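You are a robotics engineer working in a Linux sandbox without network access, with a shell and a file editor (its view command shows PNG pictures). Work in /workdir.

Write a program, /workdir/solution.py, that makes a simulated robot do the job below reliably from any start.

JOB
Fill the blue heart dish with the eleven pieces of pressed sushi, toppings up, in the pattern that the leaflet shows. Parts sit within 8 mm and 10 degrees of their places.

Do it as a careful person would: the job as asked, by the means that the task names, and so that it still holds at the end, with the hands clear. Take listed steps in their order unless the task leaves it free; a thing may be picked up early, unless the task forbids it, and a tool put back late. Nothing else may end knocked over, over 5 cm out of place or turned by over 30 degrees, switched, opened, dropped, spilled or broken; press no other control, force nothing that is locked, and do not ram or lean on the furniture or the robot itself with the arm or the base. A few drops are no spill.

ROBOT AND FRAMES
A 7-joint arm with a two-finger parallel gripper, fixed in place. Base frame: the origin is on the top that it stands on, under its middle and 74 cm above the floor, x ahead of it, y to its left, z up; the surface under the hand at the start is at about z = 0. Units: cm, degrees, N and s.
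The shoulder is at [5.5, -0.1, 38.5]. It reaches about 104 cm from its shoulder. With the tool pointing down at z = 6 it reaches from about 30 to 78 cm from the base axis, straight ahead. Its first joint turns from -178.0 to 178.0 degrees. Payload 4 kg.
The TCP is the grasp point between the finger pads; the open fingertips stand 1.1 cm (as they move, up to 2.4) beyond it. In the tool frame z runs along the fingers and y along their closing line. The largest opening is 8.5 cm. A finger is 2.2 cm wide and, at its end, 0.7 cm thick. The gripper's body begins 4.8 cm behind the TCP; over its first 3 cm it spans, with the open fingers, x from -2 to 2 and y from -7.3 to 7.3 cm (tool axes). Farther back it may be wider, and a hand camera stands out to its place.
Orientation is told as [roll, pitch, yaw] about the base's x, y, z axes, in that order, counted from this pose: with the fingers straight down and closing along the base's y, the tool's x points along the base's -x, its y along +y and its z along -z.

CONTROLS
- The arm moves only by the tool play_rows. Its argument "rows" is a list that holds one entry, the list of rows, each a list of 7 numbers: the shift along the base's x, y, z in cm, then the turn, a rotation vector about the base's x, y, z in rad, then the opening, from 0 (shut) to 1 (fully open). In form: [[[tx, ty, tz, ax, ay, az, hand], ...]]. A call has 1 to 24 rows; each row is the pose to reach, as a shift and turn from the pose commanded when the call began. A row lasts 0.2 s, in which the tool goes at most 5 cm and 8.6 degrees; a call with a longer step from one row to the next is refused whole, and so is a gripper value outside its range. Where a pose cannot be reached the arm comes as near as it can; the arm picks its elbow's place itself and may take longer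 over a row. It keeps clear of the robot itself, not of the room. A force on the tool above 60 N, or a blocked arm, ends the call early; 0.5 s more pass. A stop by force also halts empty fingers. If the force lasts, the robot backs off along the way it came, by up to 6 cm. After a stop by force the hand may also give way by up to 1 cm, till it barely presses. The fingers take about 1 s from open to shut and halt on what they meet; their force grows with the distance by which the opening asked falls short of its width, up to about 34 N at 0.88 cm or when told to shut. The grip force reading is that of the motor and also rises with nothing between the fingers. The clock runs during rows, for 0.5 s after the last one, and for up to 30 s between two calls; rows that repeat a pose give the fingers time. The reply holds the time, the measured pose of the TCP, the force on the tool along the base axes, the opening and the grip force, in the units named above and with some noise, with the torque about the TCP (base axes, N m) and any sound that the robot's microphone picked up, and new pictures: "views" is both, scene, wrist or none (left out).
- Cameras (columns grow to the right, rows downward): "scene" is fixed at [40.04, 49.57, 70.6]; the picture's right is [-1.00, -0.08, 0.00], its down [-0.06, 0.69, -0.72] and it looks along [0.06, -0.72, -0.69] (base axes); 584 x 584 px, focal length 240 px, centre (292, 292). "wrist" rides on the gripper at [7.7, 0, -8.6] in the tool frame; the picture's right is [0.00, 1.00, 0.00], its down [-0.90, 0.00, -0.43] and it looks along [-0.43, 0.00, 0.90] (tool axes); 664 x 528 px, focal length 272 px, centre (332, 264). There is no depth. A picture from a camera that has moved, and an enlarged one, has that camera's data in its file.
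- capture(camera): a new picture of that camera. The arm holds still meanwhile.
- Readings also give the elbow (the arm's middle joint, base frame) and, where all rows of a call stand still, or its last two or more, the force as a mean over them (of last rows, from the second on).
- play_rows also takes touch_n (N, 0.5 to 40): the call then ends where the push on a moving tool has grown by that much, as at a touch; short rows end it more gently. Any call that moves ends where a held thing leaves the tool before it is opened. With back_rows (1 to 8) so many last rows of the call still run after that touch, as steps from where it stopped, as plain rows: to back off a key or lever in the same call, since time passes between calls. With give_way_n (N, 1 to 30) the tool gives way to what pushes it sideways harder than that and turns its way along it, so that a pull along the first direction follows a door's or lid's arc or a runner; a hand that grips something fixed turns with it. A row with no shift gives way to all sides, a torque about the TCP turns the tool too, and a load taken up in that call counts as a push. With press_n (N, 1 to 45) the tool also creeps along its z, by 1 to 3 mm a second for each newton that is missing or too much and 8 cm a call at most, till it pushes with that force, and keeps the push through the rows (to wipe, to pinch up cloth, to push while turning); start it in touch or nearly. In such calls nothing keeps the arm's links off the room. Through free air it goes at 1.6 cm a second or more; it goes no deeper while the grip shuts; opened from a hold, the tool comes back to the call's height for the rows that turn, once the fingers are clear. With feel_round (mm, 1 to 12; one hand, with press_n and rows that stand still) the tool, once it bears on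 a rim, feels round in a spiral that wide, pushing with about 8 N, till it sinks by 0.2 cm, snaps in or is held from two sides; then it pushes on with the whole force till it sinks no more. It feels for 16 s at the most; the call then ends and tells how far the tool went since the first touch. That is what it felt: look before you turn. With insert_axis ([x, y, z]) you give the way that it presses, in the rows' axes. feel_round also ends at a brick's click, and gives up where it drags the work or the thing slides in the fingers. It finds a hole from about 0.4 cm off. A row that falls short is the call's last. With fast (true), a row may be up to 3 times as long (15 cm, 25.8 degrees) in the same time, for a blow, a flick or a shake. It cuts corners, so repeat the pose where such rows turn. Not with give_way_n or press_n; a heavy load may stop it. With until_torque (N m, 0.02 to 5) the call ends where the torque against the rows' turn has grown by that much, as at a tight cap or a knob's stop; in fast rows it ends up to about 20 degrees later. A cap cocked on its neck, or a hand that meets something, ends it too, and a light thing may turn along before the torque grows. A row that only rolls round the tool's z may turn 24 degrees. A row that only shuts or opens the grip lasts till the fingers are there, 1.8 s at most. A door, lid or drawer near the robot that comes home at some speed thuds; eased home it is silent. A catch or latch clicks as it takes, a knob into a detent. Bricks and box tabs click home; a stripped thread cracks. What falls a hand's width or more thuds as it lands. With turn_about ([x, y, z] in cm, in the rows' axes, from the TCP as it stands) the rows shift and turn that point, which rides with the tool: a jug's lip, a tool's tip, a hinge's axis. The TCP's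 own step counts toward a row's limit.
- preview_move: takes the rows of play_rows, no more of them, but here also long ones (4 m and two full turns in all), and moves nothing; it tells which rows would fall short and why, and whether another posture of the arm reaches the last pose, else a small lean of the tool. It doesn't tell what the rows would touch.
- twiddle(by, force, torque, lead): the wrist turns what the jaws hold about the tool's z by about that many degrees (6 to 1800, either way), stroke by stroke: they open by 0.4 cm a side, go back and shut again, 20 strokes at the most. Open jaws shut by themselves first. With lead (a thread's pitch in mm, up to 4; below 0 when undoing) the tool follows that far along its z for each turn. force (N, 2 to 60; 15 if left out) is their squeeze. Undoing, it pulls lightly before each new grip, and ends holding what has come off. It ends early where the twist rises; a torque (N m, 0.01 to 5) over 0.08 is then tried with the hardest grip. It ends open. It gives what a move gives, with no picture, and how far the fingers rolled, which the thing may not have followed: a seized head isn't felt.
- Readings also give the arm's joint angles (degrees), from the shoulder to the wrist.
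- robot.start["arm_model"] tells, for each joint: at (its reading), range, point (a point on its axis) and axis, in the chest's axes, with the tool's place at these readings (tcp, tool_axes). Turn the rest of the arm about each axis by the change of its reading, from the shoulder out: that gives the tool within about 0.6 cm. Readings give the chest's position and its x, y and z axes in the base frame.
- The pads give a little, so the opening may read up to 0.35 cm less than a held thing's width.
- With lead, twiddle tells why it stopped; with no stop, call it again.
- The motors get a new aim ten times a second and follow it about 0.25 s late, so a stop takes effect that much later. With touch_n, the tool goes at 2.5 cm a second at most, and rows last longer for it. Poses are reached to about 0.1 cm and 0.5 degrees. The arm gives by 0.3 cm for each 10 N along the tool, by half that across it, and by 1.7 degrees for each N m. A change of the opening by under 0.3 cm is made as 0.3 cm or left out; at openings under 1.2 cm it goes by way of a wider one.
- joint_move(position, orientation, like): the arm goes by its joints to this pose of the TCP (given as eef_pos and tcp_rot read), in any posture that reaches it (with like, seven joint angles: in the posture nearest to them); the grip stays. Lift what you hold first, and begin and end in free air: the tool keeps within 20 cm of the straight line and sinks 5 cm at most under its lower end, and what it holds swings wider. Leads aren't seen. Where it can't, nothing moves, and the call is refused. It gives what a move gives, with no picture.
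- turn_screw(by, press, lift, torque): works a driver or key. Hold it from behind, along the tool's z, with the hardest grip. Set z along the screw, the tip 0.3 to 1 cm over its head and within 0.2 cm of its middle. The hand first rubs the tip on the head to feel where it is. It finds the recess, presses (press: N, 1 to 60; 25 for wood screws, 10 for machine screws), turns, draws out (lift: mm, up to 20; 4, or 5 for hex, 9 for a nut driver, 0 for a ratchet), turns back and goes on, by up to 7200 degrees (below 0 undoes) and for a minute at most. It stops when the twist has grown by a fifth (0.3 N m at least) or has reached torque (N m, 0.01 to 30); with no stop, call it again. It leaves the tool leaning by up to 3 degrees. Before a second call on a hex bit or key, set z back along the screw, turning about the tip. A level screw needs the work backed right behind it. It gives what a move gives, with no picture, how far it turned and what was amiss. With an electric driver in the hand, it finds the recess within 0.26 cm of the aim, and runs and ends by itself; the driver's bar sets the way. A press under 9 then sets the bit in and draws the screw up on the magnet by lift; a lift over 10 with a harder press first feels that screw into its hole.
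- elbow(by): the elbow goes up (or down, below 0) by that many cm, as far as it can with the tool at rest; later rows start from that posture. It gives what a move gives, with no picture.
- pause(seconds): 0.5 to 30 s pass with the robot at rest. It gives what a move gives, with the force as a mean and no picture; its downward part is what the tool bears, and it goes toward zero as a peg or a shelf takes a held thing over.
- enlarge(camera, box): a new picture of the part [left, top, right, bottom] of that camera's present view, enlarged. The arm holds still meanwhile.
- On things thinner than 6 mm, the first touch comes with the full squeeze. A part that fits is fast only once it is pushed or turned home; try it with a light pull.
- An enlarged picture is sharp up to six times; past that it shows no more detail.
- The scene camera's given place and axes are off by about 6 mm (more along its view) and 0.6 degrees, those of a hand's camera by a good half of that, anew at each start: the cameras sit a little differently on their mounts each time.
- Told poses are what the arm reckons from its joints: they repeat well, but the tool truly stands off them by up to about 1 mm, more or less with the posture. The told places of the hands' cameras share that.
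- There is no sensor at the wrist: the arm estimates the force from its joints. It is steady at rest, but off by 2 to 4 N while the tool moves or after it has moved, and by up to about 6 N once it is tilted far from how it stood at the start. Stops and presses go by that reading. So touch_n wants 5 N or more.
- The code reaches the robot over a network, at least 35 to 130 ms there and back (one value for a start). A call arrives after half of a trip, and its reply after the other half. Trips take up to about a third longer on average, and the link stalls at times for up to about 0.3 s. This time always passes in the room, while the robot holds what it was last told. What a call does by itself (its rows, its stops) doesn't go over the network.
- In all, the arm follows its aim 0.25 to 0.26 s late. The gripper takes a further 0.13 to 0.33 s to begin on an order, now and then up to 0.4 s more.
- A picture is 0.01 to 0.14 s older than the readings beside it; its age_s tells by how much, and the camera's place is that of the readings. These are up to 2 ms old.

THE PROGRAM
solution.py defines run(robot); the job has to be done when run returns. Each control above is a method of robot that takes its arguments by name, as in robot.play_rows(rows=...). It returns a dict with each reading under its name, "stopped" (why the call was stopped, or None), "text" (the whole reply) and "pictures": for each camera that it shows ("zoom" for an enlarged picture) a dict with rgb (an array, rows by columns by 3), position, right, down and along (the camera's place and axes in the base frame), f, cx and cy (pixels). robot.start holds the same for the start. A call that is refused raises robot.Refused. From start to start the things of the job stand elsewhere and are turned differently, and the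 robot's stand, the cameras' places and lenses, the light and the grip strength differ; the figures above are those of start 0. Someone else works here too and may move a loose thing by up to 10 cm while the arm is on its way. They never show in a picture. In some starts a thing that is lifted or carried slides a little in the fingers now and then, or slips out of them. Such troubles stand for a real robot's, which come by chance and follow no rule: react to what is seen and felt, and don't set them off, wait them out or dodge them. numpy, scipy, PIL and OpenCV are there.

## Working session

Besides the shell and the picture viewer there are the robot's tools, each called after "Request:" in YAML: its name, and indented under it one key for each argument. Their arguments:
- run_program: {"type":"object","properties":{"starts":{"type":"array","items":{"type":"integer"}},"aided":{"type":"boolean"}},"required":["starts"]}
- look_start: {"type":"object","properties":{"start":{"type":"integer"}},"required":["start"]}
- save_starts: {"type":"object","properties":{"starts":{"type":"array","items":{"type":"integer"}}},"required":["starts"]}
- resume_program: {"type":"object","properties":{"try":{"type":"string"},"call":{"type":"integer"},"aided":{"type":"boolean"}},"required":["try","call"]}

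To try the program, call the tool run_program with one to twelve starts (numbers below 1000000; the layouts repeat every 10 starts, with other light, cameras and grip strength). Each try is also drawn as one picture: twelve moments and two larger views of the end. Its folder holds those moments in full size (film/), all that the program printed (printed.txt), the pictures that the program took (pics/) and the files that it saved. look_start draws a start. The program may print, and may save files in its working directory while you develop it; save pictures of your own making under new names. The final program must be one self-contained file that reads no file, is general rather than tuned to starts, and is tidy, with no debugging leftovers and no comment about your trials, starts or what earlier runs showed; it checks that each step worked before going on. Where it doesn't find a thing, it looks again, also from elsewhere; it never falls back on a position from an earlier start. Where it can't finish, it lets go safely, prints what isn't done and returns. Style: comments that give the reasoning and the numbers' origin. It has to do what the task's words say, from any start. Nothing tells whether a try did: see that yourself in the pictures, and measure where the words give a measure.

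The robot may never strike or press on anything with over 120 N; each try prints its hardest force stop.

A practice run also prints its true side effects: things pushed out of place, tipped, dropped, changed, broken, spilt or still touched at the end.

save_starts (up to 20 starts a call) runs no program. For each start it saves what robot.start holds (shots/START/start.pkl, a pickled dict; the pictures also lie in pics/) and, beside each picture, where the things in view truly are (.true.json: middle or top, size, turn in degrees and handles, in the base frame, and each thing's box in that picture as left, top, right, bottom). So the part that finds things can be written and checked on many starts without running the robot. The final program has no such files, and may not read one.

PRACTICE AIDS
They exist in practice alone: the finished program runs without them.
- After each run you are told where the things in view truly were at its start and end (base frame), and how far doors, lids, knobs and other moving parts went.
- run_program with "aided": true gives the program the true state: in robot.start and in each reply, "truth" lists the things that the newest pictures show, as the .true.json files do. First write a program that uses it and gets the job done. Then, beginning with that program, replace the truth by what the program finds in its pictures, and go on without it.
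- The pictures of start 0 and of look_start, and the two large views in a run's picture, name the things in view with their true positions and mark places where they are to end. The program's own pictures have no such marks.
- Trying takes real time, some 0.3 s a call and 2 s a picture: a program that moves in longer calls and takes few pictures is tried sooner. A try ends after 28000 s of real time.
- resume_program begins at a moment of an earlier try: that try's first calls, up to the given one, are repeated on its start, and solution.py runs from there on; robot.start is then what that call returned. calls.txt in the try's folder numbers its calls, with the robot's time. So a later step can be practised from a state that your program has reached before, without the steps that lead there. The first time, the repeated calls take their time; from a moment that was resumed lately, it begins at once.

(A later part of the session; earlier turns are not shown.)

```bash
cd /workdir && cat vision.py
```

```text
"""Fills the heart dish with the eleven pieces of sushi, in the leaflet's pattern and order.

All measuring is done with the wrist camera, whose true mount is first found from the dish. Each
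piece is measured just before it is picked, again in the hand over its slot, and once more after
it is let go. A piece that is not where it should be is searched for, stood up on a tray if it
has fallen over, and fetched anew. Units are cm and degrees.
"""
from collections import namedtuple
from itertools import chain, combinations, product

import cv2
import numpy as np
from scipy.ndimage import gaussian_filter, gaussian_filter1d, maximum_filter
from scipy.optimize import least_squares, minimize
from scipy.spatial.transform import Rotation

# ---------------------------------------------------------------- the things

# Sizes of the pieces, the dish and the trays, all of which stand on the table at z = 0.
HEIGHT, SLAB, BEVEL = 2.3, 0.6, 0.12     # a piece, the topping on it, the topping's rounded top edge
RIM_Z, FLOOR_Z, TRAY_Z = 2.1, 0.8, 0.4
SHAPE = dict(salmon="fan", tuna="fan", cucumber="bar", radish="square", egg="square", nori="square")
PERIOD = dict(fan=360, bar=180, square=90, dish=360)      # turn after which a shape looks the same

# The toppings' hue (degrees), least saturation and range of brightness. Glare adds white, which
# takes saturation away but leaves the hue.
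LOOKS = dict(tuna=(-25, 8, 0.12, 0.4, 1.0), salmon=(8, 45, 0.06, 0.5, 1.0), egg=(36, 66, 0.06, 0.55, 1.0),
             cucumber=(58, 130, 0.1, 0.3, 1.0), radish=(-95, -16, 0.05, 0.35, 1.0), nori=(25, 215, 0.0, 0.0, 0.55))
# Their colours in white light, which serve until a piece of the kind has been seen from close by.
PLAIN_RGB = dict(tuna=(0.82, 0.4, 0.42), salmon=(0.93, 0.62, 0.44), egg=(0.9, 0.78, 0.4), cucumber=(0.52, 0.68, 0.33),
                 radish=(0.8, 0.56, 0.75), nori=(0.2, 0.2, 0.18), rice=(0.75, 0.6, 0.58))
RANDOM = np.random.default_rng(0)


def unit(deg):
    return np.stack([np.cos(np.radians(deg)), np.sin(np.radians(deg))], -1)


def wrap(deg, period=360):
    return (deg + period / 2) % period - period / 2


def turn(v, deg):
    c, s = unit(deg)
    return np.asarray(v, float) @ np.array([[c, s], [-s, c]])


def flat(xy, z, yaw):
    """A pose is x, y, z of a thing's top face, its yaw, and its tilts about the base's x and y."""
    return np.array([xy[0], xy[1], z, yaw, 0.0, 0.0])


def tilt(pose):
    return np.hypot(pose[4], pose[5])


def place(points, pose):
    """Points of a thing (z = 0 on its top face) in the base frame."""
    local = np.c_[turn(points[:, :2], pose[3]), points[:, 2]]
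    return pose[:3] + Rotation.from_rotvec([pose[4], pose[5], 0], degrees=True).apply(local)


# Points along a top edge, their outward normals, and what sort of edge each lies on.
Outline = namedtuple("Outline", "points normals sort")
FREE, SUNK, RIM, SEAM = range(4)  # a piece in the open or between others, the dish, topping on rice


def trace(line, step, sort):
    """Even samples along a closed counter-clockwise line."""
    line = np.vstack([line, line[:1]])
    way = np.r_[0, np.cumsum(np.linalg.norm(np.diff(line, axis=0), axis=1))]
    at = np.linspace(0, way[-1], int(way[-1] / step), endpoint=False)
    points = np.stack([np.interp(at, way, line[:, 0]), np.interp(at, way, line[:, 1]), 0 * at], 1)
    along = np.roll(points, -1, 0) - np.roll(points, 1, 0)
    normals = np.cross(along / np.linalg.norm(along, axis=1, keepdims=True), [0, 0, 1])
    return Outline(points, normals, np.full(len(at), sort))


def rounded(core):
    """A piece is a convex core grown by its corner radius, 0.49."""
    out = unit(np.arange(0.5, 360))
    return trace(core[np.argmax(out @ core.T, 1)] + 0.49 * out, 0.15, FREE)


# The heart is a 9.9 square (3 x 3 cells of 3.3) with half discs on its +x and +y sides. Its frame
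# sits in the square's middle. The rim's outer edge runs 0.57 outside of that figure.
CELL, LOBE = 3.3, 4.95
LOBE_EDGE = [LOBE, 0] + (LOBE + 0.57) * unit(np.linspace(-90, 84.2, 90))
CORNERS = np.array([[1, 1], [-1, 1], [-1, -1], [1, -1]])
OUTLINE = dict(
    square=rounded(CORNERS * [1.05, 1.05]),        # 3.1 x 3.1
    bar=rounded(CORNERS * [2.7, 1.05]),          # 6.4 x 3.1
    # A quarter disc in a 4.7 box, the apex towards -x, -y.
    fan=rounded(np.vstack([[-1.85, -1.85], -2.45 + 4.35 * unit(np.linspace(7.9, 82.1, 40))])),
    dish=trace(np.vstack([[-LOBE - 0.57] * 2, LOBE_EDGE, LOBE_EDGE[::-1, ::-1]]), 0.25, RIM))


def sunk(shape):
    return OUTLINE[shape]._replace(sort=OUTLINE[shape].sort * 0 + SUNK)


def depth_in(shape, pose, xy):
    """How far points lie inside a piece's footprint; below 0 outside of it."""
    points, normals, _ = OUTLINE[shape]
    local = turn(xy - pose[:2], -pose[3])
    return np.min((points * normals).sum(1) - local @ normals[:, :2].T, -1)


# Points all over a piece, their outward normals times the area each stands for, and which are rice.
Skin = namedtuple("Skin", "points areas rice")


def skin(shape):
    points, normals, _ = (part[::3] for part in OUTLINE[shape])          # 0.45 apart
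    grid = np.array(list(product(np.arange(-7, 8) * 0.44, repeat=2)))
    face = np.pad(grid[depth_in(shape, np.zeros(6), grid) > 0.1], ((0, 0), (0, 1)))
    parts = [(face - [0, 0, z], 0 * face + [0, 0, way * 0.44 ** 2]) for z, way in ((0, 1), (HEIGHT, -1))]
    levels = np.r_[0, SLAB / 2, np.linspace(SLAB, HEIGHT, 5)]
    parts += [(points - [0, 0, (a + b) / 2], normals * 0.45 * (b - a)) for a, b in zip(levels, levels[1:])]
    points, areas = map(np.vstack, zip(*parts))
    return Skin(points, areas, points[:, 2] < -SLAB)


SKIN = {shape: skin(shape) for shape in ("fan", "bar", "square")}


# ---------------------------------------------------------------- seeing

CAMERA_AT = np.array([7.7, 0.0, -8.6])           # the wrist camera and its axes in the tool frame
CAMERA_AXES = np.array([[0, 1, 0], [-0.903, 0, -0.43], [-0.43, 0, 0.903]])
PAD_HALF = 1.1                                   # half a finger's width


def fingertip(gap):
    """How far the tips stand beyond the TCP: they swing on 5.67 cm links, 1.1 when fully open."""
    return np.sqrt(5.67 ** 2 - (gap / 2 - 0.55) ** 2) - 3.22


def lookup(image, pixels):
    return cv2.remap(image, pixels.astype(np.float32), None, cv2.INTER_LINEAR, borderMode=cv2.BORDER_REPLICATE)


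class View:
    """A wrist picture. mount is the camera's shift (cm) and turn (degrees) from its told place."""

    def __init__(self, picture, mount, gap):
        self.rgb = np.asarray(picture["rgb"], np.float32) / 255
        self.lab = cv2.cvtColor(self.rgb, cv2.COLOR_RGB2Lab)
        self.f, self.centre = picture["f"], np.array([picture["cx"], picture["cy"]]) - 0.5
        self.eye = np.array(picture["position"], float)
        self.axes = np.array([picture["right"], picture["down"], picture["along"]])
        self.mount, self.gap = mount, gap

    def project(self, points, mount=None):
        mount = self.mount if mount is None else mount
        q = (points - self.eye) @ self.axes.T - mount[:3]
        q = q + np.cross(np.radians(mount[3:]), q)
        return self.centre + self.f * q[..., :2] / np.maximum(q[..., 2:], 1e-3)

    def rays(self, pixels):
        q = np.c_[(pixels - self.centre) / self.f, np.ones(len(pixels))]
        return (q - np.cross(np.radians(self.mount[3:]), q)) @ self.axes

    def scale(self, point):
        """Pixels per cm at a point."""
        return self.f / max((point - self.eye) @ self.axes[2], 1)

    def inside(self, pixels):
        return ((pixels > 1) & (pixels < np.array(self.rgb.shape[1::-1]) - 2)).all(-1)

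    def shows(self, points, blockers=()):
        """Which points are in the picture, and behind neither the gripper nor a (shape, pose)."""
        seen = self.inside(self.project(points))
        eye = CAMERA_AT + self.mount[:3] @ CAMERA_AXES
        ray = CAMERA_AT + (points - self.eye) @ self.axes.T @ CAMERA_AXES - eye
        for x in (PAD_HALF, 0, -PAD_HALF):       # where the ray passes the fingers
            share = (x - eye[0]) / np.minimum(ray[..., 0], -1e-6)
            beside = np.abs(eye[1] + share * ray[..., 1]) - self.gap / 2
            back = fingertip(self.gap) + 0.1 - (eye[2] + share * ray[..., 2])
            finger = (beside > 0.1) & (back > 0) & (beside < 1.0 + 0.9 * back)
            seen &= (share > 1) | ~(finger | (back > 5))
        for shape, pose in blockers:
            for z in pose[2] - np.array([BEVEL, HEIGHT / 2, HEIGHT]):
                share = (self.eye[2] - z) / (self.eye[2] - points[..., 2:])
                passing = self.eye[:2] + share * (points[..., :2] - self.eye[:2])
                seen &= (share[..., 0] > 0.99) | (depth_in(shape, pose, passing) < -0.05)
        return seen

    def coloured_like(self, kind, pose, burnt=False):
        """Whether the top at a pose has that topping's colour; with burnt, an overexposed one passes."""
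        points = OUTLINE[SHAPE[kind]].points
        middle = points.mean(0)
        inner = np.vstack([middle + k * (points - middle) for k in (0.3, 0.55, 0.8)])
        rgb = lookup(self.rgb, self.project(place(inner, pose))[None])[0]
        value = np.percentile(rgb.max(1), 25)
        mean = rgb[rgb.max(1) <= max(value, 0.97)].mean(0)       # burnt-out pixels have a false hue
        hue, saturation, _ = cv2.cvtColor(mean[None, None], cv2.COLOR_RGB2HSV)[0, 0]
        self.dbg = (wrap(hue - 80) + 80, saturation, value)
        low, high, least, darkest, brightest = LOOKS[kind]
        hue_fits = (hue - low) % 360 <= high - low or (kind == "nori" and saturation < 0.08)
        return darkest <= value <= brightest and (hue_fits and saturation >= least or burnt and value > 0.97)

    def samples(self, shape, pose):
        """The colours that a piece shows: those of its topping and those of its rice."""
        points, areas, rice = SKIN[shape]
        at = place(points, pose)
        out, ray = place(points + areas, pose) - at, self.eye - at
        facing = (out * ray).sum(1) > 0.25 * np.linalg.norm(out, axis=1) * np.linalg.norm(ray, axis=1)
        rgb = lookup(self.rgb, self.project(at)[None])[0]
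        return [rgb[facing & self.shows(at) & (rice == part)] for part in (False, True)]

    def search(self, shape, middle, half, z, least=0.4):
        """Scores and poses within half of middle where the shape's outline shows at height z, the best first.

        The picture is redrawn as seen from straight above. Each edge there counts alike, whatever
        its contrast, as a vector at twice its angle: so edges along the outline add to the score,
        edges across it take away, and stripes and wood grain cancel out."""
        points, normals, _ = OUTLINE[shape]
        cell, step = (0.22, 3) if shape == "dish" else (0.16 if half < 20 else 0.2, 6)
        r = int(np.linalg.norm(points, axis=1).max() / cell) + 1
        ticks = np.arange(-int(half / cell) - r, int(half / cell) + r + 1) * cell
        grid = np.stack([*np.meshgrid(middle[0] + ticks, middle[1] + ticks), np.full((len(ticks),) * 2, z)], -1)
        blur = max(0.5, 0.5 * cell * self.f / (self.eye[2] - z))
        top = lookup(cv2.GaussianBlur(self.lab, (0, 0), blur), self.project(grid))
        if shape == "dish":
            top = 2 * np.clip(6 - top[..., 2], 0, 22)            # blueness alone
        gx, gy = (np.atleast_3d(cv2.Sobel(top, -1, k, 1 - k)) / 8 for k in (1, 0))
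        field = np.stack([(gx * gx - gy * gy).sum(2), 2 * (gx * gy).sum(2)], -1)
        field *= (self.shows(grid) / (np.linalg.norm(field, axis=2) + 2.5 ** 2))[..., None]
        field = cv2.GaussianBlur(field, (0, 0), 0.8)
        yaws, scores = np.arange(0, PERIOD[shape], step), []
        for yaw in yaws:
            stamp = np.zeros((2 * r + 1, 2 * r + 1, 2), np.float32)
            cols, rows = (np.round(turn(points[:, :2], yaw) / cell).astype(int) + r).T
            angles = np.degrees(np.arctan2(normals[:, 1], normals[:, 0])) + yaw
            np.add.at(stamp, (rows, cols), unit(2 * angles) / len(points))
            scores.append(cv2.matchTemplate(field, stamp, cv2.TM_CCORR))
        best, which = np.max(scores, 0), np.argmax(scores, 0)
        peaks = np.argwhere((best == maximum_filter(best, 9)) & (best > least))
        peaks = sorted(peaks, key=lambda p: -best[p[0], p[1]])
        return [(best[i, j], flat(grid[i + r, j + r], z, yaws[which[i, j]])) for i, j in peaks]


ACROSS = np.arange(-100, 101) * 0.01             # offsets at which an edge is sought


class Edges:
    """The edges that a view shows near an outline, as a strength at each offset from each point."""

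    def __init__(self, view, outline, pose, blockers):
        points, normals, sort = outline
        top = place(points, pose)
        up = place(points + [0, 0, 1], pose) - top
        facing = ((place(points + normals, pose) - top) * (view.eye - top)).sum(1)
        facing /= np.maximum((up * (view.eye - top)).sum(1), 1e-3)
        # Where a side face is turned to the camera, the colour ends at the foot of that face: for a
        # piece at the seam with the rice, for the dish in its own shadow, which is of no use.
        sort = np.where((sort == FREE) & (facing > 0), SEAM, sort)
        points = points - np.outer(np.choose(sort, [BEVEL, BEVEL, 0, SLAB]), [0, 0, 1])
        seen = view.shows(place(points, pose), blockers) & ((sort != RIM) | (facing < 0.03))
        self.view, self.points = view, points[seen]
        self.dbg = np.nonzero(seen)[0], sort[seen]
        self.strength = np.zeros((seen.sum(), len(ACROSS)))
        self.at = view.project(place(self.points, pose))
        along = view.project(place(self.points + 0.01 * np.cross([0, 0, 1], normals[seen]), pose)) - self.at
        along /= np.linalg.norm(along, axis=1, keepdims=True)
        self.across = turn(along, 90)
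        self.scale = view.scale(pose[:3])
        if not seen.any():
            return
        grid = self.at[:, None] + self.scale * ACROSS[:, None] * self.across[:, None]
        profile = np.mean([lookup(view.lab, grid + self.scale * k * along[:, None])
                           for k in np.linspace(-0.06, 0.06, 5)], 0)
        blur = max(0.025, 0.8 / self.scale) / 0.01
        profile = np.dstack([profile, np.linalg.norm(profile[..., 1:], axis=2)])
        light, red, yellow, chroma = np.moveaxis(gaussian_filter1d(profile, blur, axis=1, order=1) * blur, 2, 0)
        # Any change of colour may be a piece's edge. But rice is paler than each topping, and at the
        # rim blue gives way to the table's yellow: that tells these edges from others beside them.
        change = np.sqrt(light ** 2 + red ** 2 + yellow ** 2)
        slope = np.choose(sort[seen][:, None], [change, change, 2 * yellow, 0.4 * light - 0.7 * chroma]).clip(0)
        peak = (slope == maximum_filter(slope, (1, 5))) & view.inside(grid)
        self.strength = peak * slope ** 2 / (slope ** 2 + 2.0 ** 2)          # grain stays under 2 Lab units

    def offsets(self, pose, mount=None):
        return ((self.view.project(place(self.points, pose), mount) - self.at) * self.across).sum(1) / self.scale

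    def support(self, pose):
        """The share of the outline that has an edge right on it. A scrap of outline proves little."""
        return match(self.strength, self.offsets(pose), max(0.06, 1.3 / self.scale))[2].sum() / max(len(self.points), 40)


def match(strength, offsets, width):
    """For each point: the offset of the edge within about width of it, its weight, and its nearness."""
    weight = strength * np.exp(-0.5 * ((ACROSS - offsets[:, None]) / width) ** 2)
    total = weight.sum(1)
    return weight @ ACROSS / (total + 1e-9), total / (total + 0.15), weight.max(1, initial=0)


GUESSES = RANDOM.uniform(-2, 2, (4000, 6))


def snap(views, outline, pose, spread, blockers=()):
    """Fits an outline to the edges in the views; returns its pose and its least support in a view.

    spread says how far the pose may be off: one figure for each entry, or rows of directions.
    Guesses within twice that pick the right edges, and least squares on those edges does the rest."""
    free = np.diag(spread)[np.nonzero(spread)[0]] if np.ndim(spread) == 1 else np.asarray(spread)
    moved = np.zeros(len(free))
    for widths in ((0.1, 0.08, 0.06, 0.05, 0.04, 0.04), (0.05, 0.04, 0.04)):
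        sets = [Edges(view, outline, pose, blockers) for view in views]
        slopes = np.vstack([np.stack([e.offsets(pose + 0.01 * d) / 0.01 for d in free], 1) for e in sets])
        strength = np.vstack([e.strength for e in sets])
        if len(strength) < 10:
            return pose, 0.0
        starts = np.zeros((1, len(free)))
        if not moved.any():
            wide = gaussian_filter1d(maximum_filter(strength, (1, 11)), 5, axis=1)
            guesses = GUESSES[:, :len(free)]
            cells = np.clip(np.round(guesses @ slopes.T / 0.01).astype(int) + len(ACROSS) // 2, 0, len(ACROSS) - 1)
            merit = wide[np.arange(len(wide)), cells].mean(1) - 0.004 * (guesses ** 2).sum(1)
            starts = guesses[np.argsort(-merit)[:6]]
        results = []
        for x in starts:
            for width in widths:
                target, weight, near = match(strength, slopes @ x, width)
                weighted = slopes.T * weight / (4 * width) ** 2      # neighbouring points share their errors
                x = np.linalg.solve(np.eye(len(x)) + weighted @ slopes, weighted @ target - moved)
            results.append((near.mean() - 0.004 * x @ x, x))
        x = max(results, key=lambda result: result[0])[1]
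        pose, moved = pose + x @ free, moved + x
    return pose, min(e.support(pose) for e in sets)


def fit_mount(views, dish):
    """The camera mount and the dish's pose that make all views of the dish agree, and the worst misfit."""
    found = []
    for view in views:
        for _, start in view.search("dish", dish[:2], 1.5, RIM_Z)[:1]:
            own, support = snap([view], OUTLINE["dish"], start, [0.25, 0.25, 0.5, 1.5, 0.3, 0.3])
            edges = Edges(view, OUTLINE["dish"], own, ())
            target, weight, _ = match(edges.strength, edges.offsets(own), 0.04)
            if support > 0.7 and len(weight) > 80:
                found.append((edges, target, np.sqrt(weight / weight.sum())))

    def misfits(x, chosen):
        return [(e.offsets(flat(x, RIM_Z, x[2]), x[3:]) - target) * weight for e, target, weight in chosen]

    def fit(chosen):
        # A view is good to some 0.015 cm; the mount is off by some 0.4 cm and 0.4 degrees.
        x = least_squares(lambda x: np.concatenate([m / 0.015 for m in misfits(x, chosen)] + [x[3:] / 0.4]),
                          np.r_[dish[[0, 1, 3]], np.zeros(6)]).x
        return x[3:], flat(x, RIM_Z, x[2]), max(map(np.linalg.norm, misfits(x, chosen)))

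    # Glare on the rim can spoil a view, so one may be left out; but all of them count if they agree.
    fits = [fit(chosen) for count in (len(views), len(views) - 1) for chosen in combinations(found, count)]
    return min(fits, key=lambda result: max(result[2], 0.03), default=(None, None, np.inf))


def find_leaflet(views):
    """The leaflet's plane (a normal towards the robot, and its offset) from print that two views share, or None."""
    sift, features, points = cv2.SIFT_create(), [], []
    for view in views:
        keys, marks = sift.detectAndCompute((view.lab[..., 0] * 2.55).astype(np.uint8), None)
        if len(keys) > 1:
            features.append((view.eye + view.mount[:3] @ view.axes, view.rays(cv2.KeyPoint_convert(keys)), marks))
    for (eye, rays, marks), (eye2, rays2, marks2) in combinations(features, 2):
        for best, second in cv2.BFMatcher().knnMatch(marks, marks2, k=2):
            if best.distance < 0.75 * second.distance:
                pair = np.c_[rays[best.queryIdx], -rays2[best.trainIdx]]
                way, miss = np.linalg.lstsq(pair, eye2 - eye, rcond=None)[:2]
                point = eye + way[0] * pair[:, 0]
                if miss.sum() < 0.2 ** 2 and 5 < point[2] < 28:          # the rays meet, above the food
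                    points.append(point)
    plane, most = None, 12
    for _ in range(300 if len(points) > most else 0):
        a, b, c = RANDOM.choice(points, 3, replace=False)
        normal = np.cross(b - a, c - a)
        normal *= np.sign(-normal[:2] @ a[:2]) / (np.linalg.norm(normal) + 1e-9)
        count = (np.abs((points - a) @ normal) < 0.4).sum()
        if count > most and 0.2 < normal[2] < 0.7:       # it leans back by some 30 degrees
            plane, most = (normal, normal @ a), count
    return plane


# ---------------------------------------------------------------- finding a fallen piece

# A fallen piece may lie any way up, so it is found by its colours and not by its top's outline.

def cells(lab):
    return tuple(np.moveaxis(((lab + [0, 64, 64]) / [8, 2, 2]).astype(int).clip(0, 79), -1, 0))


def frequencies(lab):
    counts = np.zeros((13, 80, 80))
    np.add.at(counts, cells(lab), 1 / max(len(lab), 1))
    return gaussian_filter(counts, 0.8, mode="nearest")


def palette(samples):
    """How often each colour may show on a surface that showed these: deeper or paler, in other shade and glare."""
    rgb = RANDOM.choice(np.vstack(samples), 20000).clip(0, 1)
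    depth, shade, glare = (RANDOM.uniform(*span, (len(rgb), 1)) for span in ((-0.5, 0.7), (-0.5, 0.4), (0, 0.55)))
    rgb = np.clip(rgb ** np.exp(depth) * np.exp(shade + RANDOM.normal(0, 0.01, rgb.shape)), 0, 1)
    rgb += (1 - rgb) * glare ** 2
    return frequencies(cv2.cvtColor(rgb.astype(np.float32)[None], cv2.COLOR_RGB2Lab)[0])


def evidence(view, palettes, kind, known, centre, around):
    """For each pixel, from -1 to 1: whether it is the sought piece's topping, and whether its rice.

    Against that speak the known pieces' own colours where those stand, and the colours of the
    background, which is all that lies further than around from the centre."""
    lab = cv2.GaussianBlur(view.lab, (0, 0), 0.04 * view.scale(centre))
    colour, blank = cells(lab), np.zeros(lab.shape[:2], np.uint8)
    top, rice, other = palettes[kind][colour], palettes["rice"][colour], np.zeros(blank.shape)
    apart = cv2.circle(blank.copy(), view.project(centre).astype(int).tolist(), int(around * view.scale(centre)), 1, -1) == 0
    for neighbour, pose in known:
        pixels = view.project(place(1.08 * SKIN[SHAPE[neighbour]].points + [0, 0, 0.1], pose))
        if view.inside(pixels).any():
            mask = cv2.fillConvexPoly(blank.copy(), cv2.convexHull(pixels.astype(np.int32)), 1) > 0
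            other = np.maximum(other, mask * np.maximum(rice, palettes[neighbour][colour]))
            apart &= ~mask
    other += frequencies(lab[apart][::3])[colour] + 2e-5                 # no colour is quite impossible
    return (np.dstack([top - other, rice - other]) / (top + rice + other)[..., None]).astype(np.float32)


def locate(views, maps, shape, centre):
    """The pose near centre in which a piece best covers the evidence of all views, and its merit:
    about 0.6 for a true pose, 0 at most for a false one. Random poses are bred in ever smaller steps, the best surviving."""
    points, areas, rice = SKIN[shape]
    middle, size = points.mean(0), np.linalg.norm(areas, axis=1).sum() / 4       # its mean silhouette

    def merit(centres, turns, soft, thin):
        matrices = turns.as_matrix().transpose(0, 2, 1)
        at, out = centres[:, None] + (points - middle)[::thin] @ matrices, areas[::thin] @ matrices
        total = 0
        for view, shown in zip(views, soft):
            shown, ray = lookup(shown, view.project(at)), (view.eye - centre) / np.linalg.norm(view.eye - centre)
            total += ((out @ ray).clip(0) * np.where(rice[::thin], shown[..., 1], shown[..., 0])).sum(1)
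        return total * thin / len(views) / size + at[..., 2].min(1).clip(max=0)  # nothing lies in the table

    centres = centre + RANDOM.uniform(-1, 1, (6000, 3)) * [2.5, 2.5, 1.7]
    turns = Rotation.from_quat(RANDOM.normal(size=(6000, 4)))
    for keep, step in zip((80, 60, 40, 30, 20, 12, 8, 6, 4, 3, 2, 1), np.geomspace(0.6, 0.04, 12)):
        soft = [cv2.GaussianBlur(m, (0, 0), max(0.12, step / 2) * view.scale(centre)) for view, m in zip(views, maps)]
        thin = 3 if keep > 15 else 1
        best = np.argsort(-merit(centres, turns, soft, thin))[:keep]
        for _ in range(3):
            parents, change = np.repeat(best, 40), RANDOM.normal(0, step, (40 * keep, 6)) * RANDOM.random((40 * keep, 1))
            change[::40] = 0
            centres, turns = centres[parents] + change[:, :3], Rotation.from_rotvec(change[:, 3:] / 1.2) * turns[parents]
            merits = merit(centres, turns, soft, thin)
            best = merits.reshape(keep, 40).argmax(1) + 40 * np.arange(keep)
        centres, turns = centres[best], turns[best]
    up = turns[0].apply([0, 0, 1])
    lean = np.array([-up[1], up[0], 0]) * np.arccos(up[2]) / np.hypot(up[0], up[1])
    yaw = (Rotation.from_rotvec(-lean) * turns[0]).as_rotvec()[2]
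    return np.r_[centres[0] - turns[0].apply(middle), np.degrees([yaw, *lean[:2]])], merits.max()
```

```bash
cd /workdir && cut -c1-230 runs/028_start117/log.txt | head -70
```

```text
  9.4 #6 find_dish [ 35.14  -4.39   2.1  270.  ] 3 [0.98 0.95]
 24.1 #16 mount [ 0.11 -0.27  0.38 -0.14 -0.18  0.35] [ 35.55  -4.01   2.1  270.14   0.     0.  ] 0.025 [0.96 0.91 0.94 0.92 0.89]
 54.0 #26 survey {'salmon': [[55.8, 5.1, 2.7], [12.8, -16.8, 2.7]], 'tuna': [[54.2, 23.8, 2.7], [19.0, -34.8, 2.7]], 'cucumber': [[51.2, 12.1, 2.7], [7.9, -25.8, 2.7]], 'radish': [[63.8, 11.9, 2.7], [25.2, -26.6, 2.7]], 'egg': [[4
 63.8 #29 spot salmon d [ 0.44 -0.01  0.06] q0.80 err [ 0.21 -0.04  0.06  0.67] tilt 0
 65.1 #31 spot salmon d [-0.19 -0.09 -0.04] q0.89 err [ 0.02 -0.14  0.02  0.42] tilt 0
 65.1 #31 close_in 0 [ 56.02   4.96   2.72 229.42] [  0.  135.    0.    1.6   0. ]
 70.8 #36 pick True [55.95  5.82  3.31  4.42  0.    0.  ] gap 4.40 -> 4.49 0.3 N
 75.5 #39 in_hand  [ 0.02  0.02  0.23 -0.17 -0.17] q [0.77 0.77 0.74] err [ 0.06 -0.04  0.08 -0.03] tilt 0
 75.5 #39 dish_under_hand  [-0.02 -0.02  0.1 ] q0.69
 78.3 #42 in_hand  [ 0.05  0.02  0.02 -0.29 -0.22] q [0.86 0.87 0.81] err [ 0.08 -0.09  0.03 -0.06] tilt 0
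 88.2 #51 find_dish [ 34.43   2.19   2.1  267.  ] 2 [0.87 0.94]
 96.0 #55 inspect q 8 86 93 87 41 91 44 GONE 0
 96.0 #55 fill NOTE failure 1 last q0.45
111.8 #67 NOTE locate [ 16.39 -14.95   2.7 ] merit -0.11 tilt 2 salmon [13.0, -16.6, 1.6] err [0.18 0.01 0.14] tilt 0
132.3 #77 NOTE locate [ 33.93 -12.95   2.7 ] merit 0.36 tilt 179 salmon [33.0, -11.5, 1.2] err [ 0.1   0.05 -0.03] tilt 0
132.3 #77 hunt NOTE salmon [ 33.11 -11.45   0.02 -87.71  -0.67 179.45] tilt 179 []
153.4 #85 NOTE relay pick True [ 33.09 -11.04   3.08 -91.86  25.     0.55] gap 4.60 -> 4.63 0.7 N
160.7 #87 NOTE set_down [ 53.97   4.5    3.61   5.82 -45.     0.  ]
168.5 #91 relay NOTE done
192.3 #113 NOTE locate [63.85 -8.44  2.7 ] merit -0.26 tilt 103 radish [64.0, 11.9, 1.6] err [ -0.49 -20.82   4.6 ] tilt 0
222.0 #135 NOTE locate [34.6  -9.73  2.7 ] merit 0.43 tilt 177 salmon [33.2, -11.3, 1.2] err [0.11 0.1  0.  ] tilt 0
222.0 #135 hunt NOTE salmon [  33.35  -11.16    0.06   -2.51 -116.06  134.24] tilt 177 []
240.9 #142 NOTE relay pick True [ 34.73 -11.74   3.53 -50.8   30.     2.54] gap 4.40 -> 4.44 0.3 N
246.8 #144 NOTE set_down [ 53.83   5.2    5.93   5.82 -45.     0.  ]
260.6 #153 relay NOTE done
284.1 #175 NOTE locate [63.93 -8.64  2.7 ] merit -0.27 tilt 96 radish [64.0, 11.9, 1.6] err [  0.05 -19.38   3.14] tilt 0
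310.8 #197 NOTE locate [34.36 -9.62  2.7 ] merit 0.39 tilt 1 salmon [33.3, -11.2, 1.2] err [ 0.14 -0.05  0.04] tilt 0
310.8 #197 hunt NOTE salmon [ 33.5  -11.17   2.38 176.57   0.2    1.58] tilt 1 ['0.73']
329.6 #204 NOTE relay pick True [ 33.59  -9.87   2.84 -93.43   0.    -1.58] gap 4.60 -> 4.63 0.9 N
334.4 #206 NOTE set_down [54.9   4.61  3.56  5.82  0.    0.  ]
339.4 #210 relay NOTE done
356.6 #226 NOTE locate [63.91 -8.51  2.7 ] merit -0.36 tilt 90 radish [64.0, 11.9, 1.6] err [  1.46 -18.59   5.09] tilt 0
376.5 #236 NOTE locate [41.29 21.91  2.7 ] merit -0.51 tilt 98 egg su [45.8, 17.7, 1.6] err [-5.91  2.81  2.27] tilt 0
408.5 #263 NOTE locate [ 33.47 -10.57   2.7 ] merit 0.84 tilt 41 salmon [32.6, -10.5, 1.7] err [ 0.14 -0.11  0.03] tilt 41
408.5 #263 hunt NOTE salmon [ 32.36 -11.27   2.59 179.42  35.9  -21.22] tilt 41 []
418.3 #265   STOP stopped in row 13: the arm was blocked (upper arm on something outside [28.22, -14.64, 14.61] 5.71 0.0
420.9 #266   STOP stopped in row 3: the arm was blocked (upper arm on something outside) [28.19, -14.41, 13.05] 5.71 0.1
421.6 #267 VERDICT FAIL BAD0(tilt41 z4.7) 57.8/-3 BAD1(tilt41 z4.7) 173.3/177 BAD2(tilt0 z2.7) 341.5/-34 BAD3(tilt0 z2.7) 277.0/48 BAD4(tilt0 z2.7) 233.7/-43 BAD5(tilt0 z2.7) 165.9/47 BAD6(tilt0 z2.7) 329.7/-40 BAD7(tilt0 z2.7) 29
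421.6 #267 real 563 s
```

```bash
cd /workdir && wc -l runs/028_start121/log.txt; cut -c1-200 runs/028_start121/log.txt | head -90
```

```text
293 runs/028_start121/log.txt
  7.9 #4 find_dish [ 33.53   1.61   2.1  267.  ] 2 [0.96 0.95]
 21.5 #14 mount [-0.02  0.06  0.32  0.01  0.76  0.11] [ 34.1    1.86   2.1  267.34   0.     0.  ] 0.028 [0.89 0.95 0.92 0.93 0.96]
 48.3 #24 survey {'salmon': [[56.8, 5.3, 2.7], [13.3, -16.2, 2.7]], 'tuna': [[53.4, 23.2, 2.7], [18.9, -34.2, 2.7]], 'cucumber': [[51.6, 11.6, 2.7], [8.1, -25.2, 2.7]], 'radish': [[64.2, 12.6, 2.7], [
 57.2 #27 spot salmon d [ 0.35 -0.21 -0.03] q0.83 err [-0.14 -0.14 -0.03  0.77] tilt 0
 58.5 #29 spot salmon d [-0.11 -0.04 -0.06] q0.91 err [-0.25 -0.19 -0.08  0.54] tilt 0
 58.5 #29 close_in 0 [ 57.05   5.01   2.62 234.54] [  0.03 135.     0.     1.6    0.  ]
 65.0 #34 pick True [56.91  5.86  3.21  9.54  0.    0.  ] gap 4.40 -> 4.43 1.0 N
 66.0 #35 NOTE EMULATED SLIP 6 12
 71.5 #39 in_hand LOST [ 0.01 -0.12  0.17 -0.01  0.05] q [0.13 0.14 0.08] 
 73.1 #41 fill NOTE failure 1 last q0.91
 90.4 #53 NOTE locate [ 20.21 -14.4    2.7 ] merit -0.40 tilt 74 salmon [13.6, -16.1, 1.6] err [7.17 1.99 1.55] tilt 0
121.5 #69 NOTE locate [11.2  -2.61  2.7 ] merit -0.48 tilt 58 salmon [13.6, -16.1, 1.6] err [-1.17 12.31  1.38] tilt 0
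144.0 #81 NOTE locate [52.23  3.76  2.7 ] merit 0.67 tilt 16 salmon [52.7, 3.2, 2.1] err [-0.14 -0.18  0.03] tilt 17
144.0 #81 hunt NOTE salmon [  52.84    3.19    3.23 -136.32   -8.53   14.15] tilt 16 []
163.0 #88 NOTE relay pick True [52.68  4.08  3.36 -0.24  5.   -8.77] gap 4.40 -> 4.43 1.3 N
163.9 #89   STOP stopped in row 2: the held thing left the tool; the commanded pose is  [52.59, 4.05, 4.81] 4.43 0.8
166.7 #91 NOTE set_down [56.67  5.59  3.53  5.92 -5.    0.  ]
171.8 #95 relay NOTE done
190.6 #107 NOTE locate [56.86  6.14  2.7 ] merit 0.76 tilt 2 salmon [57.2, 4.8, 1.6] err [-0.18 -0.26 -0.09] tilt 0
190.6 #107 hunt NOTE salmon [  57.05    4.65    2.71 -127.3    -1.89    2.04] tilt 2 ['0.69']
204.3 #114 spot salmon d [-0.09 -0.04 -0.03] q0.91 err [-0.24 -0.23 -0.06  0.79] tilt 0
204.3 #114 close_in 0 [  56.96    4.57    2.64 -127.21] [  0.03 135.     0.     1.6    0.  ]
210.2 #119 pick True [56.84  5.42  3.23  7.79  0.    0.  ] gap 4.40 -> 4.43 0.8 N
211.1 #120 NOTE EMULATED SLIP 8 12
217.2 #124 in_hand LOST [-0.01 -0.1   0.28 -0.2  -0.04] q [0.14 0.14 0.13] 
218.7 #126 fill NOTE failure 2 last q0.92
235.0 #138 NOTE locate [46.36  0.32  2.7 ] merit 0.80 tilt 35 salmon [47.5, 0.8, 2.2] err [-0.25 -0.07  0.02] tilt 35
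235.0 #138 hunt NOTE salmon [  47.82    1.07    3.16 -148.19  -18.23   30.01] tilt 35 []
253.4 #145 NOTE relay pick True [48.26  1.35  2.82 31.71  5.    0.31] gap 4.60 -> 4.15 16.1 N
254.0 #146   STOP stopped in row 1: the held thing left the tool; the commanded pose is  [48.25, 1.45, 3.41] 4.65 0.0
257.8 #148 NOTE set_down [ 57.3    4.93   3.37   5.92 -20.     0.  ]
263.1 #152 relay NOTE done
278.8 #164 NOTE locate [48.6   1.24  2.7 ] merit 0.74 tilt 33 salmon [47.6, 1.0, 2.2] err [-0.15 -0.09  0.01] tilt 33
278.8 #164 hunt NOTE salmon [  47.94    1.33    3.17 -137.13  -22.18   25.49] tilt 33 []
298.2 #171 NOTE relay pick True [48.26  1.64  2.84 42.56  0.    1.03] gap 4.60 -> 4.65 0.7 N
302.4 #173 NOTE set_down [ 57.19   4.92   3.3    5.92 -25.     0.  ]
307.3 #177 relay NOTE done
325.9 #189 NOTE locate [48.9   3.25  2.7 ] merit 0.76 tilt 3 salmon [48.2, 1.6, 1.2] err [-0.18 -0.08  0.03] tilt 0
325.9 #189 hunt NOTE salmon [  48.03    1.51    2.45 -133.97    2.24   -0.14] tilt 2 ['0.75']
338.9 #194 spot salmon d [ 0.07 -0.04  0.08] q0.79 err [-0.1  -0.14  0.23  0.05] tilt 0
340.4 #196 spot salmon d [ 0.01  0.   -0.09] q0.88 err [-0.09 -0.13  0.15  0.15] tilt 0
340.4 #196 close_in 0 [  48.11    1.47    2.45 -133.85] [  0.86 135.     0.     1.52   0.  ]
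346.4 #201 pick True [48.09  2.33  3.12  1.15  0.    0.  ] gap 4.40 -> 4.40 8.4 N
347.6 #202   STOP stopped in row 2: the held thing left the tool; the commanded pose is  [48.16, 2.24, 4.11] 4.43 0.2
353.2 #207 in_hand LOST [ 0.01  0.01  0.01 -0.37  0.04] q [0.15 0.14 0.14] 
354.9 #209 fill NOTE failure 3 last q0.90
369.0 #221 NOTE locate [46.41  0.52  2.7 ] merit 0.73 tilt 3 salmon [48.1, 1.5, 1.2] err [-0.24 -0.14  0.07] tilt 0
369.0 #221 hunt NOTE salmon [  47.93    1.42    2.4  -133.01   -1.98    1.1 ] tilt 2 ['0.71']
383.4 #228 spot salmon d [-0.07 -0.02 -0.12] q0.90 err [-0.16 -0.16  0.14  0.68] tilt 0
383.4 #228 close_in 0 [  47.94    1.34    2.44 -133.32] [  1.34 135.     0.     1.47   0.  ]
388.5 #231   STOP stopped in row 1: the held thing left the tool; the commanded pose is  [47.97, 2.25, 3.46] 4.4 0.6
391.4 #234 pick True [47.91  2.2   3.16  1.68  0.    0.  ] gap 4.40 -> 4.43 2.2 N
394.7 #237 in_hand  [-0.01 -0.19 -0.11 -0.15 -0.25] q [0.75 0.82 0.81] err [-0.19 -0.08  0.01  0.19] tilt 1
394.7 #237 dish_under_hand  [-0.01  0.05  0.11] q0.78
397.7 #240 in_hand  [ 0.02  0.06 -0.11 -0.06  0.28] q [0.83 0.88 0.86] err [-0.18 -0.09  0.03 -0.61] tilt 1
402.8 #245 inspect q 88 84 NEW 0 [-0.01  0.1  -0.16] err [-0.25 -0.11 -0.   -0.82] tilt 0
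402.8 #245 fill  last q0.89
408.8 #250 spot salmon d [-0.03  0.03  0.01] q0.88 err [-0.13  0.02  0.15 -0.12] tilt 0
408.8 #250 close_in 1 [ 13.47 -16.08   2.85 310.88] [  9.46 -45.    16.     1.47   0.  ]
414.7 #255 pick True [ 12.58 -16.41   3.49 -94.12  16.     0.  ] gap 4.40 -> 4.40 1.3 N
419.3 #258 in_hand  [-0.07 -0.15  0.21 -0.53 -0.21] q [0.71 0.77 0.76] err [-0.19 -0.19  0.13 -0.19] tilt 0
419.3 #258 dish_under_hand  [-0.03  0.04 -0.08] q0.84
422.0 #261 in_hand  [-0.   -0.03 -0.03  0.23  0.04] q [0.78 0.82 0.79] err [-0.18 -0.13  0.03 -0.52] tilt 0
426.3 #266 inspect q 89 83 85 NEW 1 [-0.02 -0.07  0.72] err [-0.19 -0.12 -0.    0.11] tilt 0
426.3 #266 fill  last q0.91
431.3 #269 spot tuna d [ 0.24  0.29 -0.11] q0.94 err [-0.13 -0.14 -0.11 -0.38] tilt 0
432.9 #271 spot tuna d [ 0.05 -0.06  0.04] q0.96 err [-0.09 -0.21 -0.07 -0.63] tilt 0
432.9 #271 close_in 2 [ 53.71  23.39   2.63 319.37] [  0.41 135.     0.     1.35   0.  ]
438.5 #276 pick True [52.85 23.33  3.47 94.37  0.    0.  ] gap 4.40 -> 4.40 1.0 N
439.5 #277 NOTE EMULATED SLIP 7 14
445.2 #281 in_hand LOST [ 0.   -0.04  0.3   0.07  0.16] q [0.18 0.18 0.17] 
446.8 #283 fill NOTE failure 1 last q0.91
465.4 #297 NOTE locate [49.01 17.69  2.7 ] merit 0.65 tilt 40 tuna s [50.0, 16.6, 2.1] err [-0.12 -0.14 -0.37] tilt 42
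465.4 #297 hunt NOTE tuna [ 50.62  16.47   2.61 -54.49  -0.44  40.08] tilt 40 []
482.8 #304 NOTE relay pick True [ 50.46  18.29   4.42 -47.03   5.   -31.88] gap 4.60 -> 4.65 0.4 N
488.1 #306 NOTE set_down [ 51.81  22.81   4.81  26.04 -15.     0.  ]
490.7 #308   STOP stopped in row 4: the force on the tool changed by as much as was aske [52.08, 22.95, 6.44] 4.68 0.1
493.2 #310 relay NOTE done
509.6 #322 NOTE locate [52.99 18.22  2.7 ] merit 0.55 tilt 90 tuna s [51.8, 19.1, 1.8] err [-0.15 -0.19 -0.21] tilt 90
509.6 #322 hunt NOTE tuna [ 52.48  19.71   1.58   6.88 -63.37  65.05] tilt 90 []
530.5 #329 NOTE relay pick True [ 51.71  18.89   3.63 -45.75   0.    -0.81] gap 2.20 -> 2.23 0.8 N
533.4 #331 NOTE set_down [ 53.38  23.18   4.24 -63.96   0.     0.  ]
538.8 #335 relay NOTE done
555.7 #347 NOTE locate [54.09 21.45  2.7 ] merit 0.44 tilt 89 tuna s [53.3, 23.2, 1.8] err [-0.06 -0.2  -0.24] tilt 90
555.7 #347 hunt NOTE tuna [ 54.27  23.51   1.57  -9.1  -39.18  80.14] tilt 89 []
579.2 #354 NOTE relay pick True [ 53.09  25.33   4.62  25.49  20.   -35.15] gap 4.60 -> 4.65 1.0 N
585.7 #356 NOTE set_down [ 54.24   3.89   4.7   35.92 -50.     0.  ]
591.6 #360 relay NOTE done
609.9 #372 NOTE locate [54.14 21.14  2.7 ] merit 0.38 tilt 89 tuna s [53.3, 23.2, 1.8] err [-0.1  -0.28 -0.3 ] tilt 90
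609.9 #372 hunt NOTE tuna [ 54.22  23.43   1.51  -8.7  -39.93  79.65] tilt 89 []
```

```bash
cd /workdir && sed -n 90,175p runs/028_start121/log.txt | cut -c1-170
```

```text
609.9 #372 hunt NOTE tuna [ 54.22  23.43   1.51  -8.7  -39.93  79.65] tilt 89 []
629.9 #379 NOTE relay pick True [ 52.81  25.19   4.61  25.99  15.   -35.32] gap 4.60 -> 4.65 0.5 N
637.6 #381 NOTE set_down [ 54.13   3.8    4.52  35.92 -55.     0.  ]
644.5 #385 relay NOTE done
670.1 #407 NOTE locate [54.01 21.49  2.7 ] merit 0.36 tilt 88 tuna s [53.1, 23.4, 1.8] err [-0.08 -0.15 -0.19] tilt 90
670.1 #407 hunt NOTE tuna [ 54.04  23.79   1.64 -13.06 -41.03  78.15] tilt 88 []
690.7 #415 NOTE relay pick True [ 52.98  23.2    3.65 117.7    0.    -1.73] gap 2.20 -> 2.23 0.8 N
694.6 #417 NOTE set_down [56.76  5.29  4.22 95.92  0.    0.  ]
699.7 #421 relay NOTE done
719.4 #443 NOTE locate [56.76  4.27  2.7 ] merit 0.58 tilt 90 tuna s [56.7, 5.5, 1.8] err [-0.01 -0.18 -0.15] tilt 90
719.4 #443 hunt NOTE tuna [ 57.83   5.44   1.64 -38.4   -9.61  90.  ] tilt 90 []
738.9 #451 NOTE relay pick True [56.7   5.32  3.69 96.1   0.    0.51] gap 2.20 -> 2.20 0.6 N
742.8 #453 NOTE set_down [ 53.38  23.16   4.22 116.04   0.     0.  ]
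747.9 #457 relay NOTE done
770.0 #479 NOTE locate [53.97 22.1   2.7 ] merit 0.46 tilt 88 tuna s [53.2, 23.3, 1.8] err [ 0.02 -0.1  -0.21] tilt 90
770.0 #479 hunt NOTE tuna [ 54.25  23.7    1.62 -23.59 -38.4   79.87] tilt 88 []
788.2 #486 NOTE relay pick True [ 53.16  23.21   3.63 115.68   0.    -1.38] gap 2.20 -> 2.23 0.5 N
792.1 #488 NOTE set_down [56.76  5.27  4.23 95.92  0.    0.  ]
797.2 #492 relay NOTE done
816.6 #514 NOTE locate [56.83  4.14  2.7 ] merit 0.49 tilt 90 tuna s [56.8, 5.4, 1.8] err [-0.06 -0.17 -0.13] tilt 90
816.6 #514 hunt NOTE tuna [ 57.88   5.36   1.66 -36.78 -10.06  89.86] tilt 90 []
834.0 #522 NOTE relay pick True [56.76  5.22  3.71 96.39  0.    0.42] gap 2.20 -> 2.20 1.1 N
837.7 #524 NOTE set_down [ 53.38  23.17   4.22 116.04   0.     0.  ]
842.8 #528 relay NOTE done
862.3 #550 NOTE locate [54.18 22.17  2.7 ] merit 0.35 tilt 88 tuna s [53.4, 23.3, 1.8] err [ 0.01 -0.08 -0.21] tilt 90
862.3 #550 hunt NOTE tuna [ 54.44  23.72   1.61 -23.63 -38.79  79.86] tilt 88 []
879.4 #557 NOTE relay pick True [ 53.36  23.23   3.63 115.91   0.    -1.22] gap 2.20 -> 2.23 0.4 N
883.9 #559 NOTE set_down [56.76  5.27  4.23 95.92  0.    0.  ]
889.8 #563 relay NOTE done
911.5 #585 NOTE locate [56.92  4.15  2.7 ] merit 0.58 tilt 90 tuna s [56.9, 5.4, 1.8] err [-0.1  -0.13 -0.11] tilt 90
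911.5 #585 hunt NOTE tuna [ 57.94   5.4    1.68 -40.6   -9.94  89.95] tilt 90 []
931.7 #593 NOTE relay pick True [56.81  5.29  3.74 96.3   0.    0.5 ] gap 2.20 -> 2.29 0.7 N
935.5 #595 NOTE set_down [ 53.38  23.16   4.21 116.04   0.     0.  ]
940.5 #599 relay NOTE done
961.4 #621 NOTE locate [54.11 22.13  2.7 ] merit 0.41 tilt 88 tuna s [53.3, 23.3, 1.8] err [ 0.05 -0.15 -0.28] tilt 90
961.4 #621 hunt NOTE tuna [ 54.39  23.66   1.55 -23.99 -39.27  79.69] tilt 88 []
981.7 #629 NOTE relay pick True [ 53.3   23.17   3.56 116.23   0.    -1.16] gap 2.20 -> 2.23 1.2 N
985.4 #631 NOTE set_down [56.76  5.27  4.23 95.92  0.    0.  ]
990.5 #635 relay NOTE done
1010.1 #657 NOTE locate [56.91  4.1   2.7 ] merit 0.54 tilt 90 tuna s [56.8, 5.4, 1.8] err [-0.03 -0.15 -0.26] tilt 90
1010.1 #657 hunt NOTE tuna [ 57.91   5.37   1.54 -42.82 -10.06  89.74] tilt 90 []
1030.5 #665 NOTE relay pick True [56.78  5.28  3.58 96.4   0.    0.3 ] gap 2.20 -> 2.20 0.9 N
1034.3 #667 NOTE set_down [ 53.39  23.16   4.23 116.04   0.     0.  ]
1039.6 #671 relay NOTE done
1061.4 #693 NOTE locate [54.2  21.97  2.7 ] merit 0.38 tilt 88 tuna s [53.4, 23.2, 1.8] err [ 0.01 -0.1  -0.15] tilt 90
1061.4 #693 hunt NOTE tuna [ 54.44  23.61   1.67 -24.54 -38.68  79.76] tilt 88 []
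1081.6 #700 NOTE relay pick True [ 53.35  23.12   3.69 115.87   0.    -1.36] gap 2.20 -> 2.23 1.1 N
1085.5 #702 NOTE set_down [56.76  5.27  4.23 95.92  0.    0.  ]
1090.4 #706 relay NOTE done
1111.7 #728 NOTE locate [56.79  4.16  2.7 ] merit 0.60 tilt 90 tuna s [56.7, 5.4, 1.8] err [-0.01 -0.17 -0.2 ] tilt 90
1111.7 #728 hunt NOTE tuna [ 57.83   5.35   1.59 -42.9   -9.54  89.95] tilt 90 []
1131.4 #736 NOTE relay pick True [56.7   5.26  3.64 96.05  0.    0.46] gap 2.20 -> 2.20 0.7 N
1135.3 #738 NOTE set_down [ 53.38  23.16   4.22 116.04   0.     0.  ]
1140.5 #742 relay NOTE done
1161.5 #764 NOTE locate [54.06 22.18  2.7 ] merit 0.45 tilt 88 tuna s [53.4, 23.3, 1.8] err [-0.04 -0.09 -0.26] tilt 90
1161.5 #764 hunt NOTE tuna [ 54.39  23.72   1.56 -23.56 -39.53  79.52] tilt 88 []
1181.5 #772 NOTE relay pick True [ 53.31  23.22   3.58 116.43   0.    -1.2 ] gap 2.20 -> 2.29 0.6 N
1185.4 #774 NOTE set_down [56.76  5.27  4.23 95.92  0.    0.  ]
1190.5 #778 relay NOTE done
1212.5 #800 NOTE locate [56.89  4.16  2.7 ] merit 0.55 tilt 90 tuna s [56.8, 5.4, 1.8] err [-0.07 -0.17 -0.13] tilt 90
1212.5 #800 hunt NOTE tuna [ 57.88   5.35   1.66 -45.2   -9.72  89.99] tilt 90 []
1232.1 #808 NOTE relay pick True [56.75  5.27  3.71 96.16  0.    0.52] gap 2.20 -> 2.20 1.1 N
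1235.8 #810 NOTE set_down [ 53.39  23.15   4.23 116.04   0.     0.  ]
1240.9 #814 relay NOTE done
1261.5 #836 NOTE locate [54.21 22.1   2.7 ] merit 0.43 tilt 88 tuna s [53.4, 23.2, 1.8] err [ 0.03 -0.07 -0.26] tilt 90
1261.5 #836 hunt NOTE tuna [ 54.46  23.64   1.57 -23.6  -39.52  79.59] tilt 88 []
1281.0 #844 NOTE relay pick True [ 53.38  23.15   3.58 116.41   0.    -1.14] gap 2.20 -> 2.20 0.7 N
1284.9 #846 NOTE set_down [56.76  5.27  4.23 95.92  0.    0.  ]
1290.0 #850 relay NOTE done
1309.8 #872 NOTE locate [56.79  4.09  2.7 ] merit 0.61 tilt 90 tuna s [56.7, 5.3, 1.8] err [-0.04 -0.16 -0.1 ] tilt 90
1309.8 #872 hunt NOTE tuna [ 57.8    5.28   1.7  -41.4  -10.33  89.78] tilt 90 []
1328.9 #880 NOTE relay pick True [56.67  5.17  3.75 96.56  0.    0.37] gap 2.20 -> 2.23 0.5 N
1332.7 #882 NOTE set_down [ 53.38  23.16   4.22 116.04   0.     0.  ]
1337.8 #886 relay NOTE done
1358.4 #908 NOTE locate [54.23 21.98  2.7 ] merit 0.34 tilt 88 tuna s [53.4, 23.3, 1.8] err [ 0.01 -0.16 -0.33] tilt 90
1358.4 #908 hunt NOTE tuna [ 54.44  23.65   1.5  -24.38 -39.26  79.48] tilt 88 []
1375.7 #916 NOTE relay pick True [ 53.35  23.16   3.51 116.29   0.    -1.35] gap 2.20 -> 2.20 0.7 N
1379.6 #918 NOTE set_down [56.76  5.27  4.23 95.92  0.    0.  ]
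1384.8 #922 relay NOTE done
1404.4 #944 NOTE locate [56.84  4.07  2.7 ] merit 0.58 tilt 90 tuna s [56.7, 5.4, 1.8] err [-0.01 -0.2  -0.13] tilt 90
1404.4 #944 hunt NOTE tuna [ 57.83   5.35   1.65 -38.25 -11.31  90.03] tilt 90 []
1423.2 #952 NOTE relay pick True [56.72  5.21  3.71 97.16  0.    0.73] gap 2.20 -> 2.29 0.6 N
1426.9 #954 NOTE set_down [ 53.38  23.16   4.22 116.04   0.     0.  ]
1431.8 #958 relay NOTE done
1450.9 #980 NOTE locate [54.07 22.21  2.7 ] merit 0.35 tilt 88 tuna s [53.4, 23.4, 1.8] err [-0.05 -0.16 -0.2 ] tilt 90
1450.9 #980 hunt NOTE tuna [ 54.38  23.74   1.62 -23.93 -38.89  79.79] tilt 88 []
```

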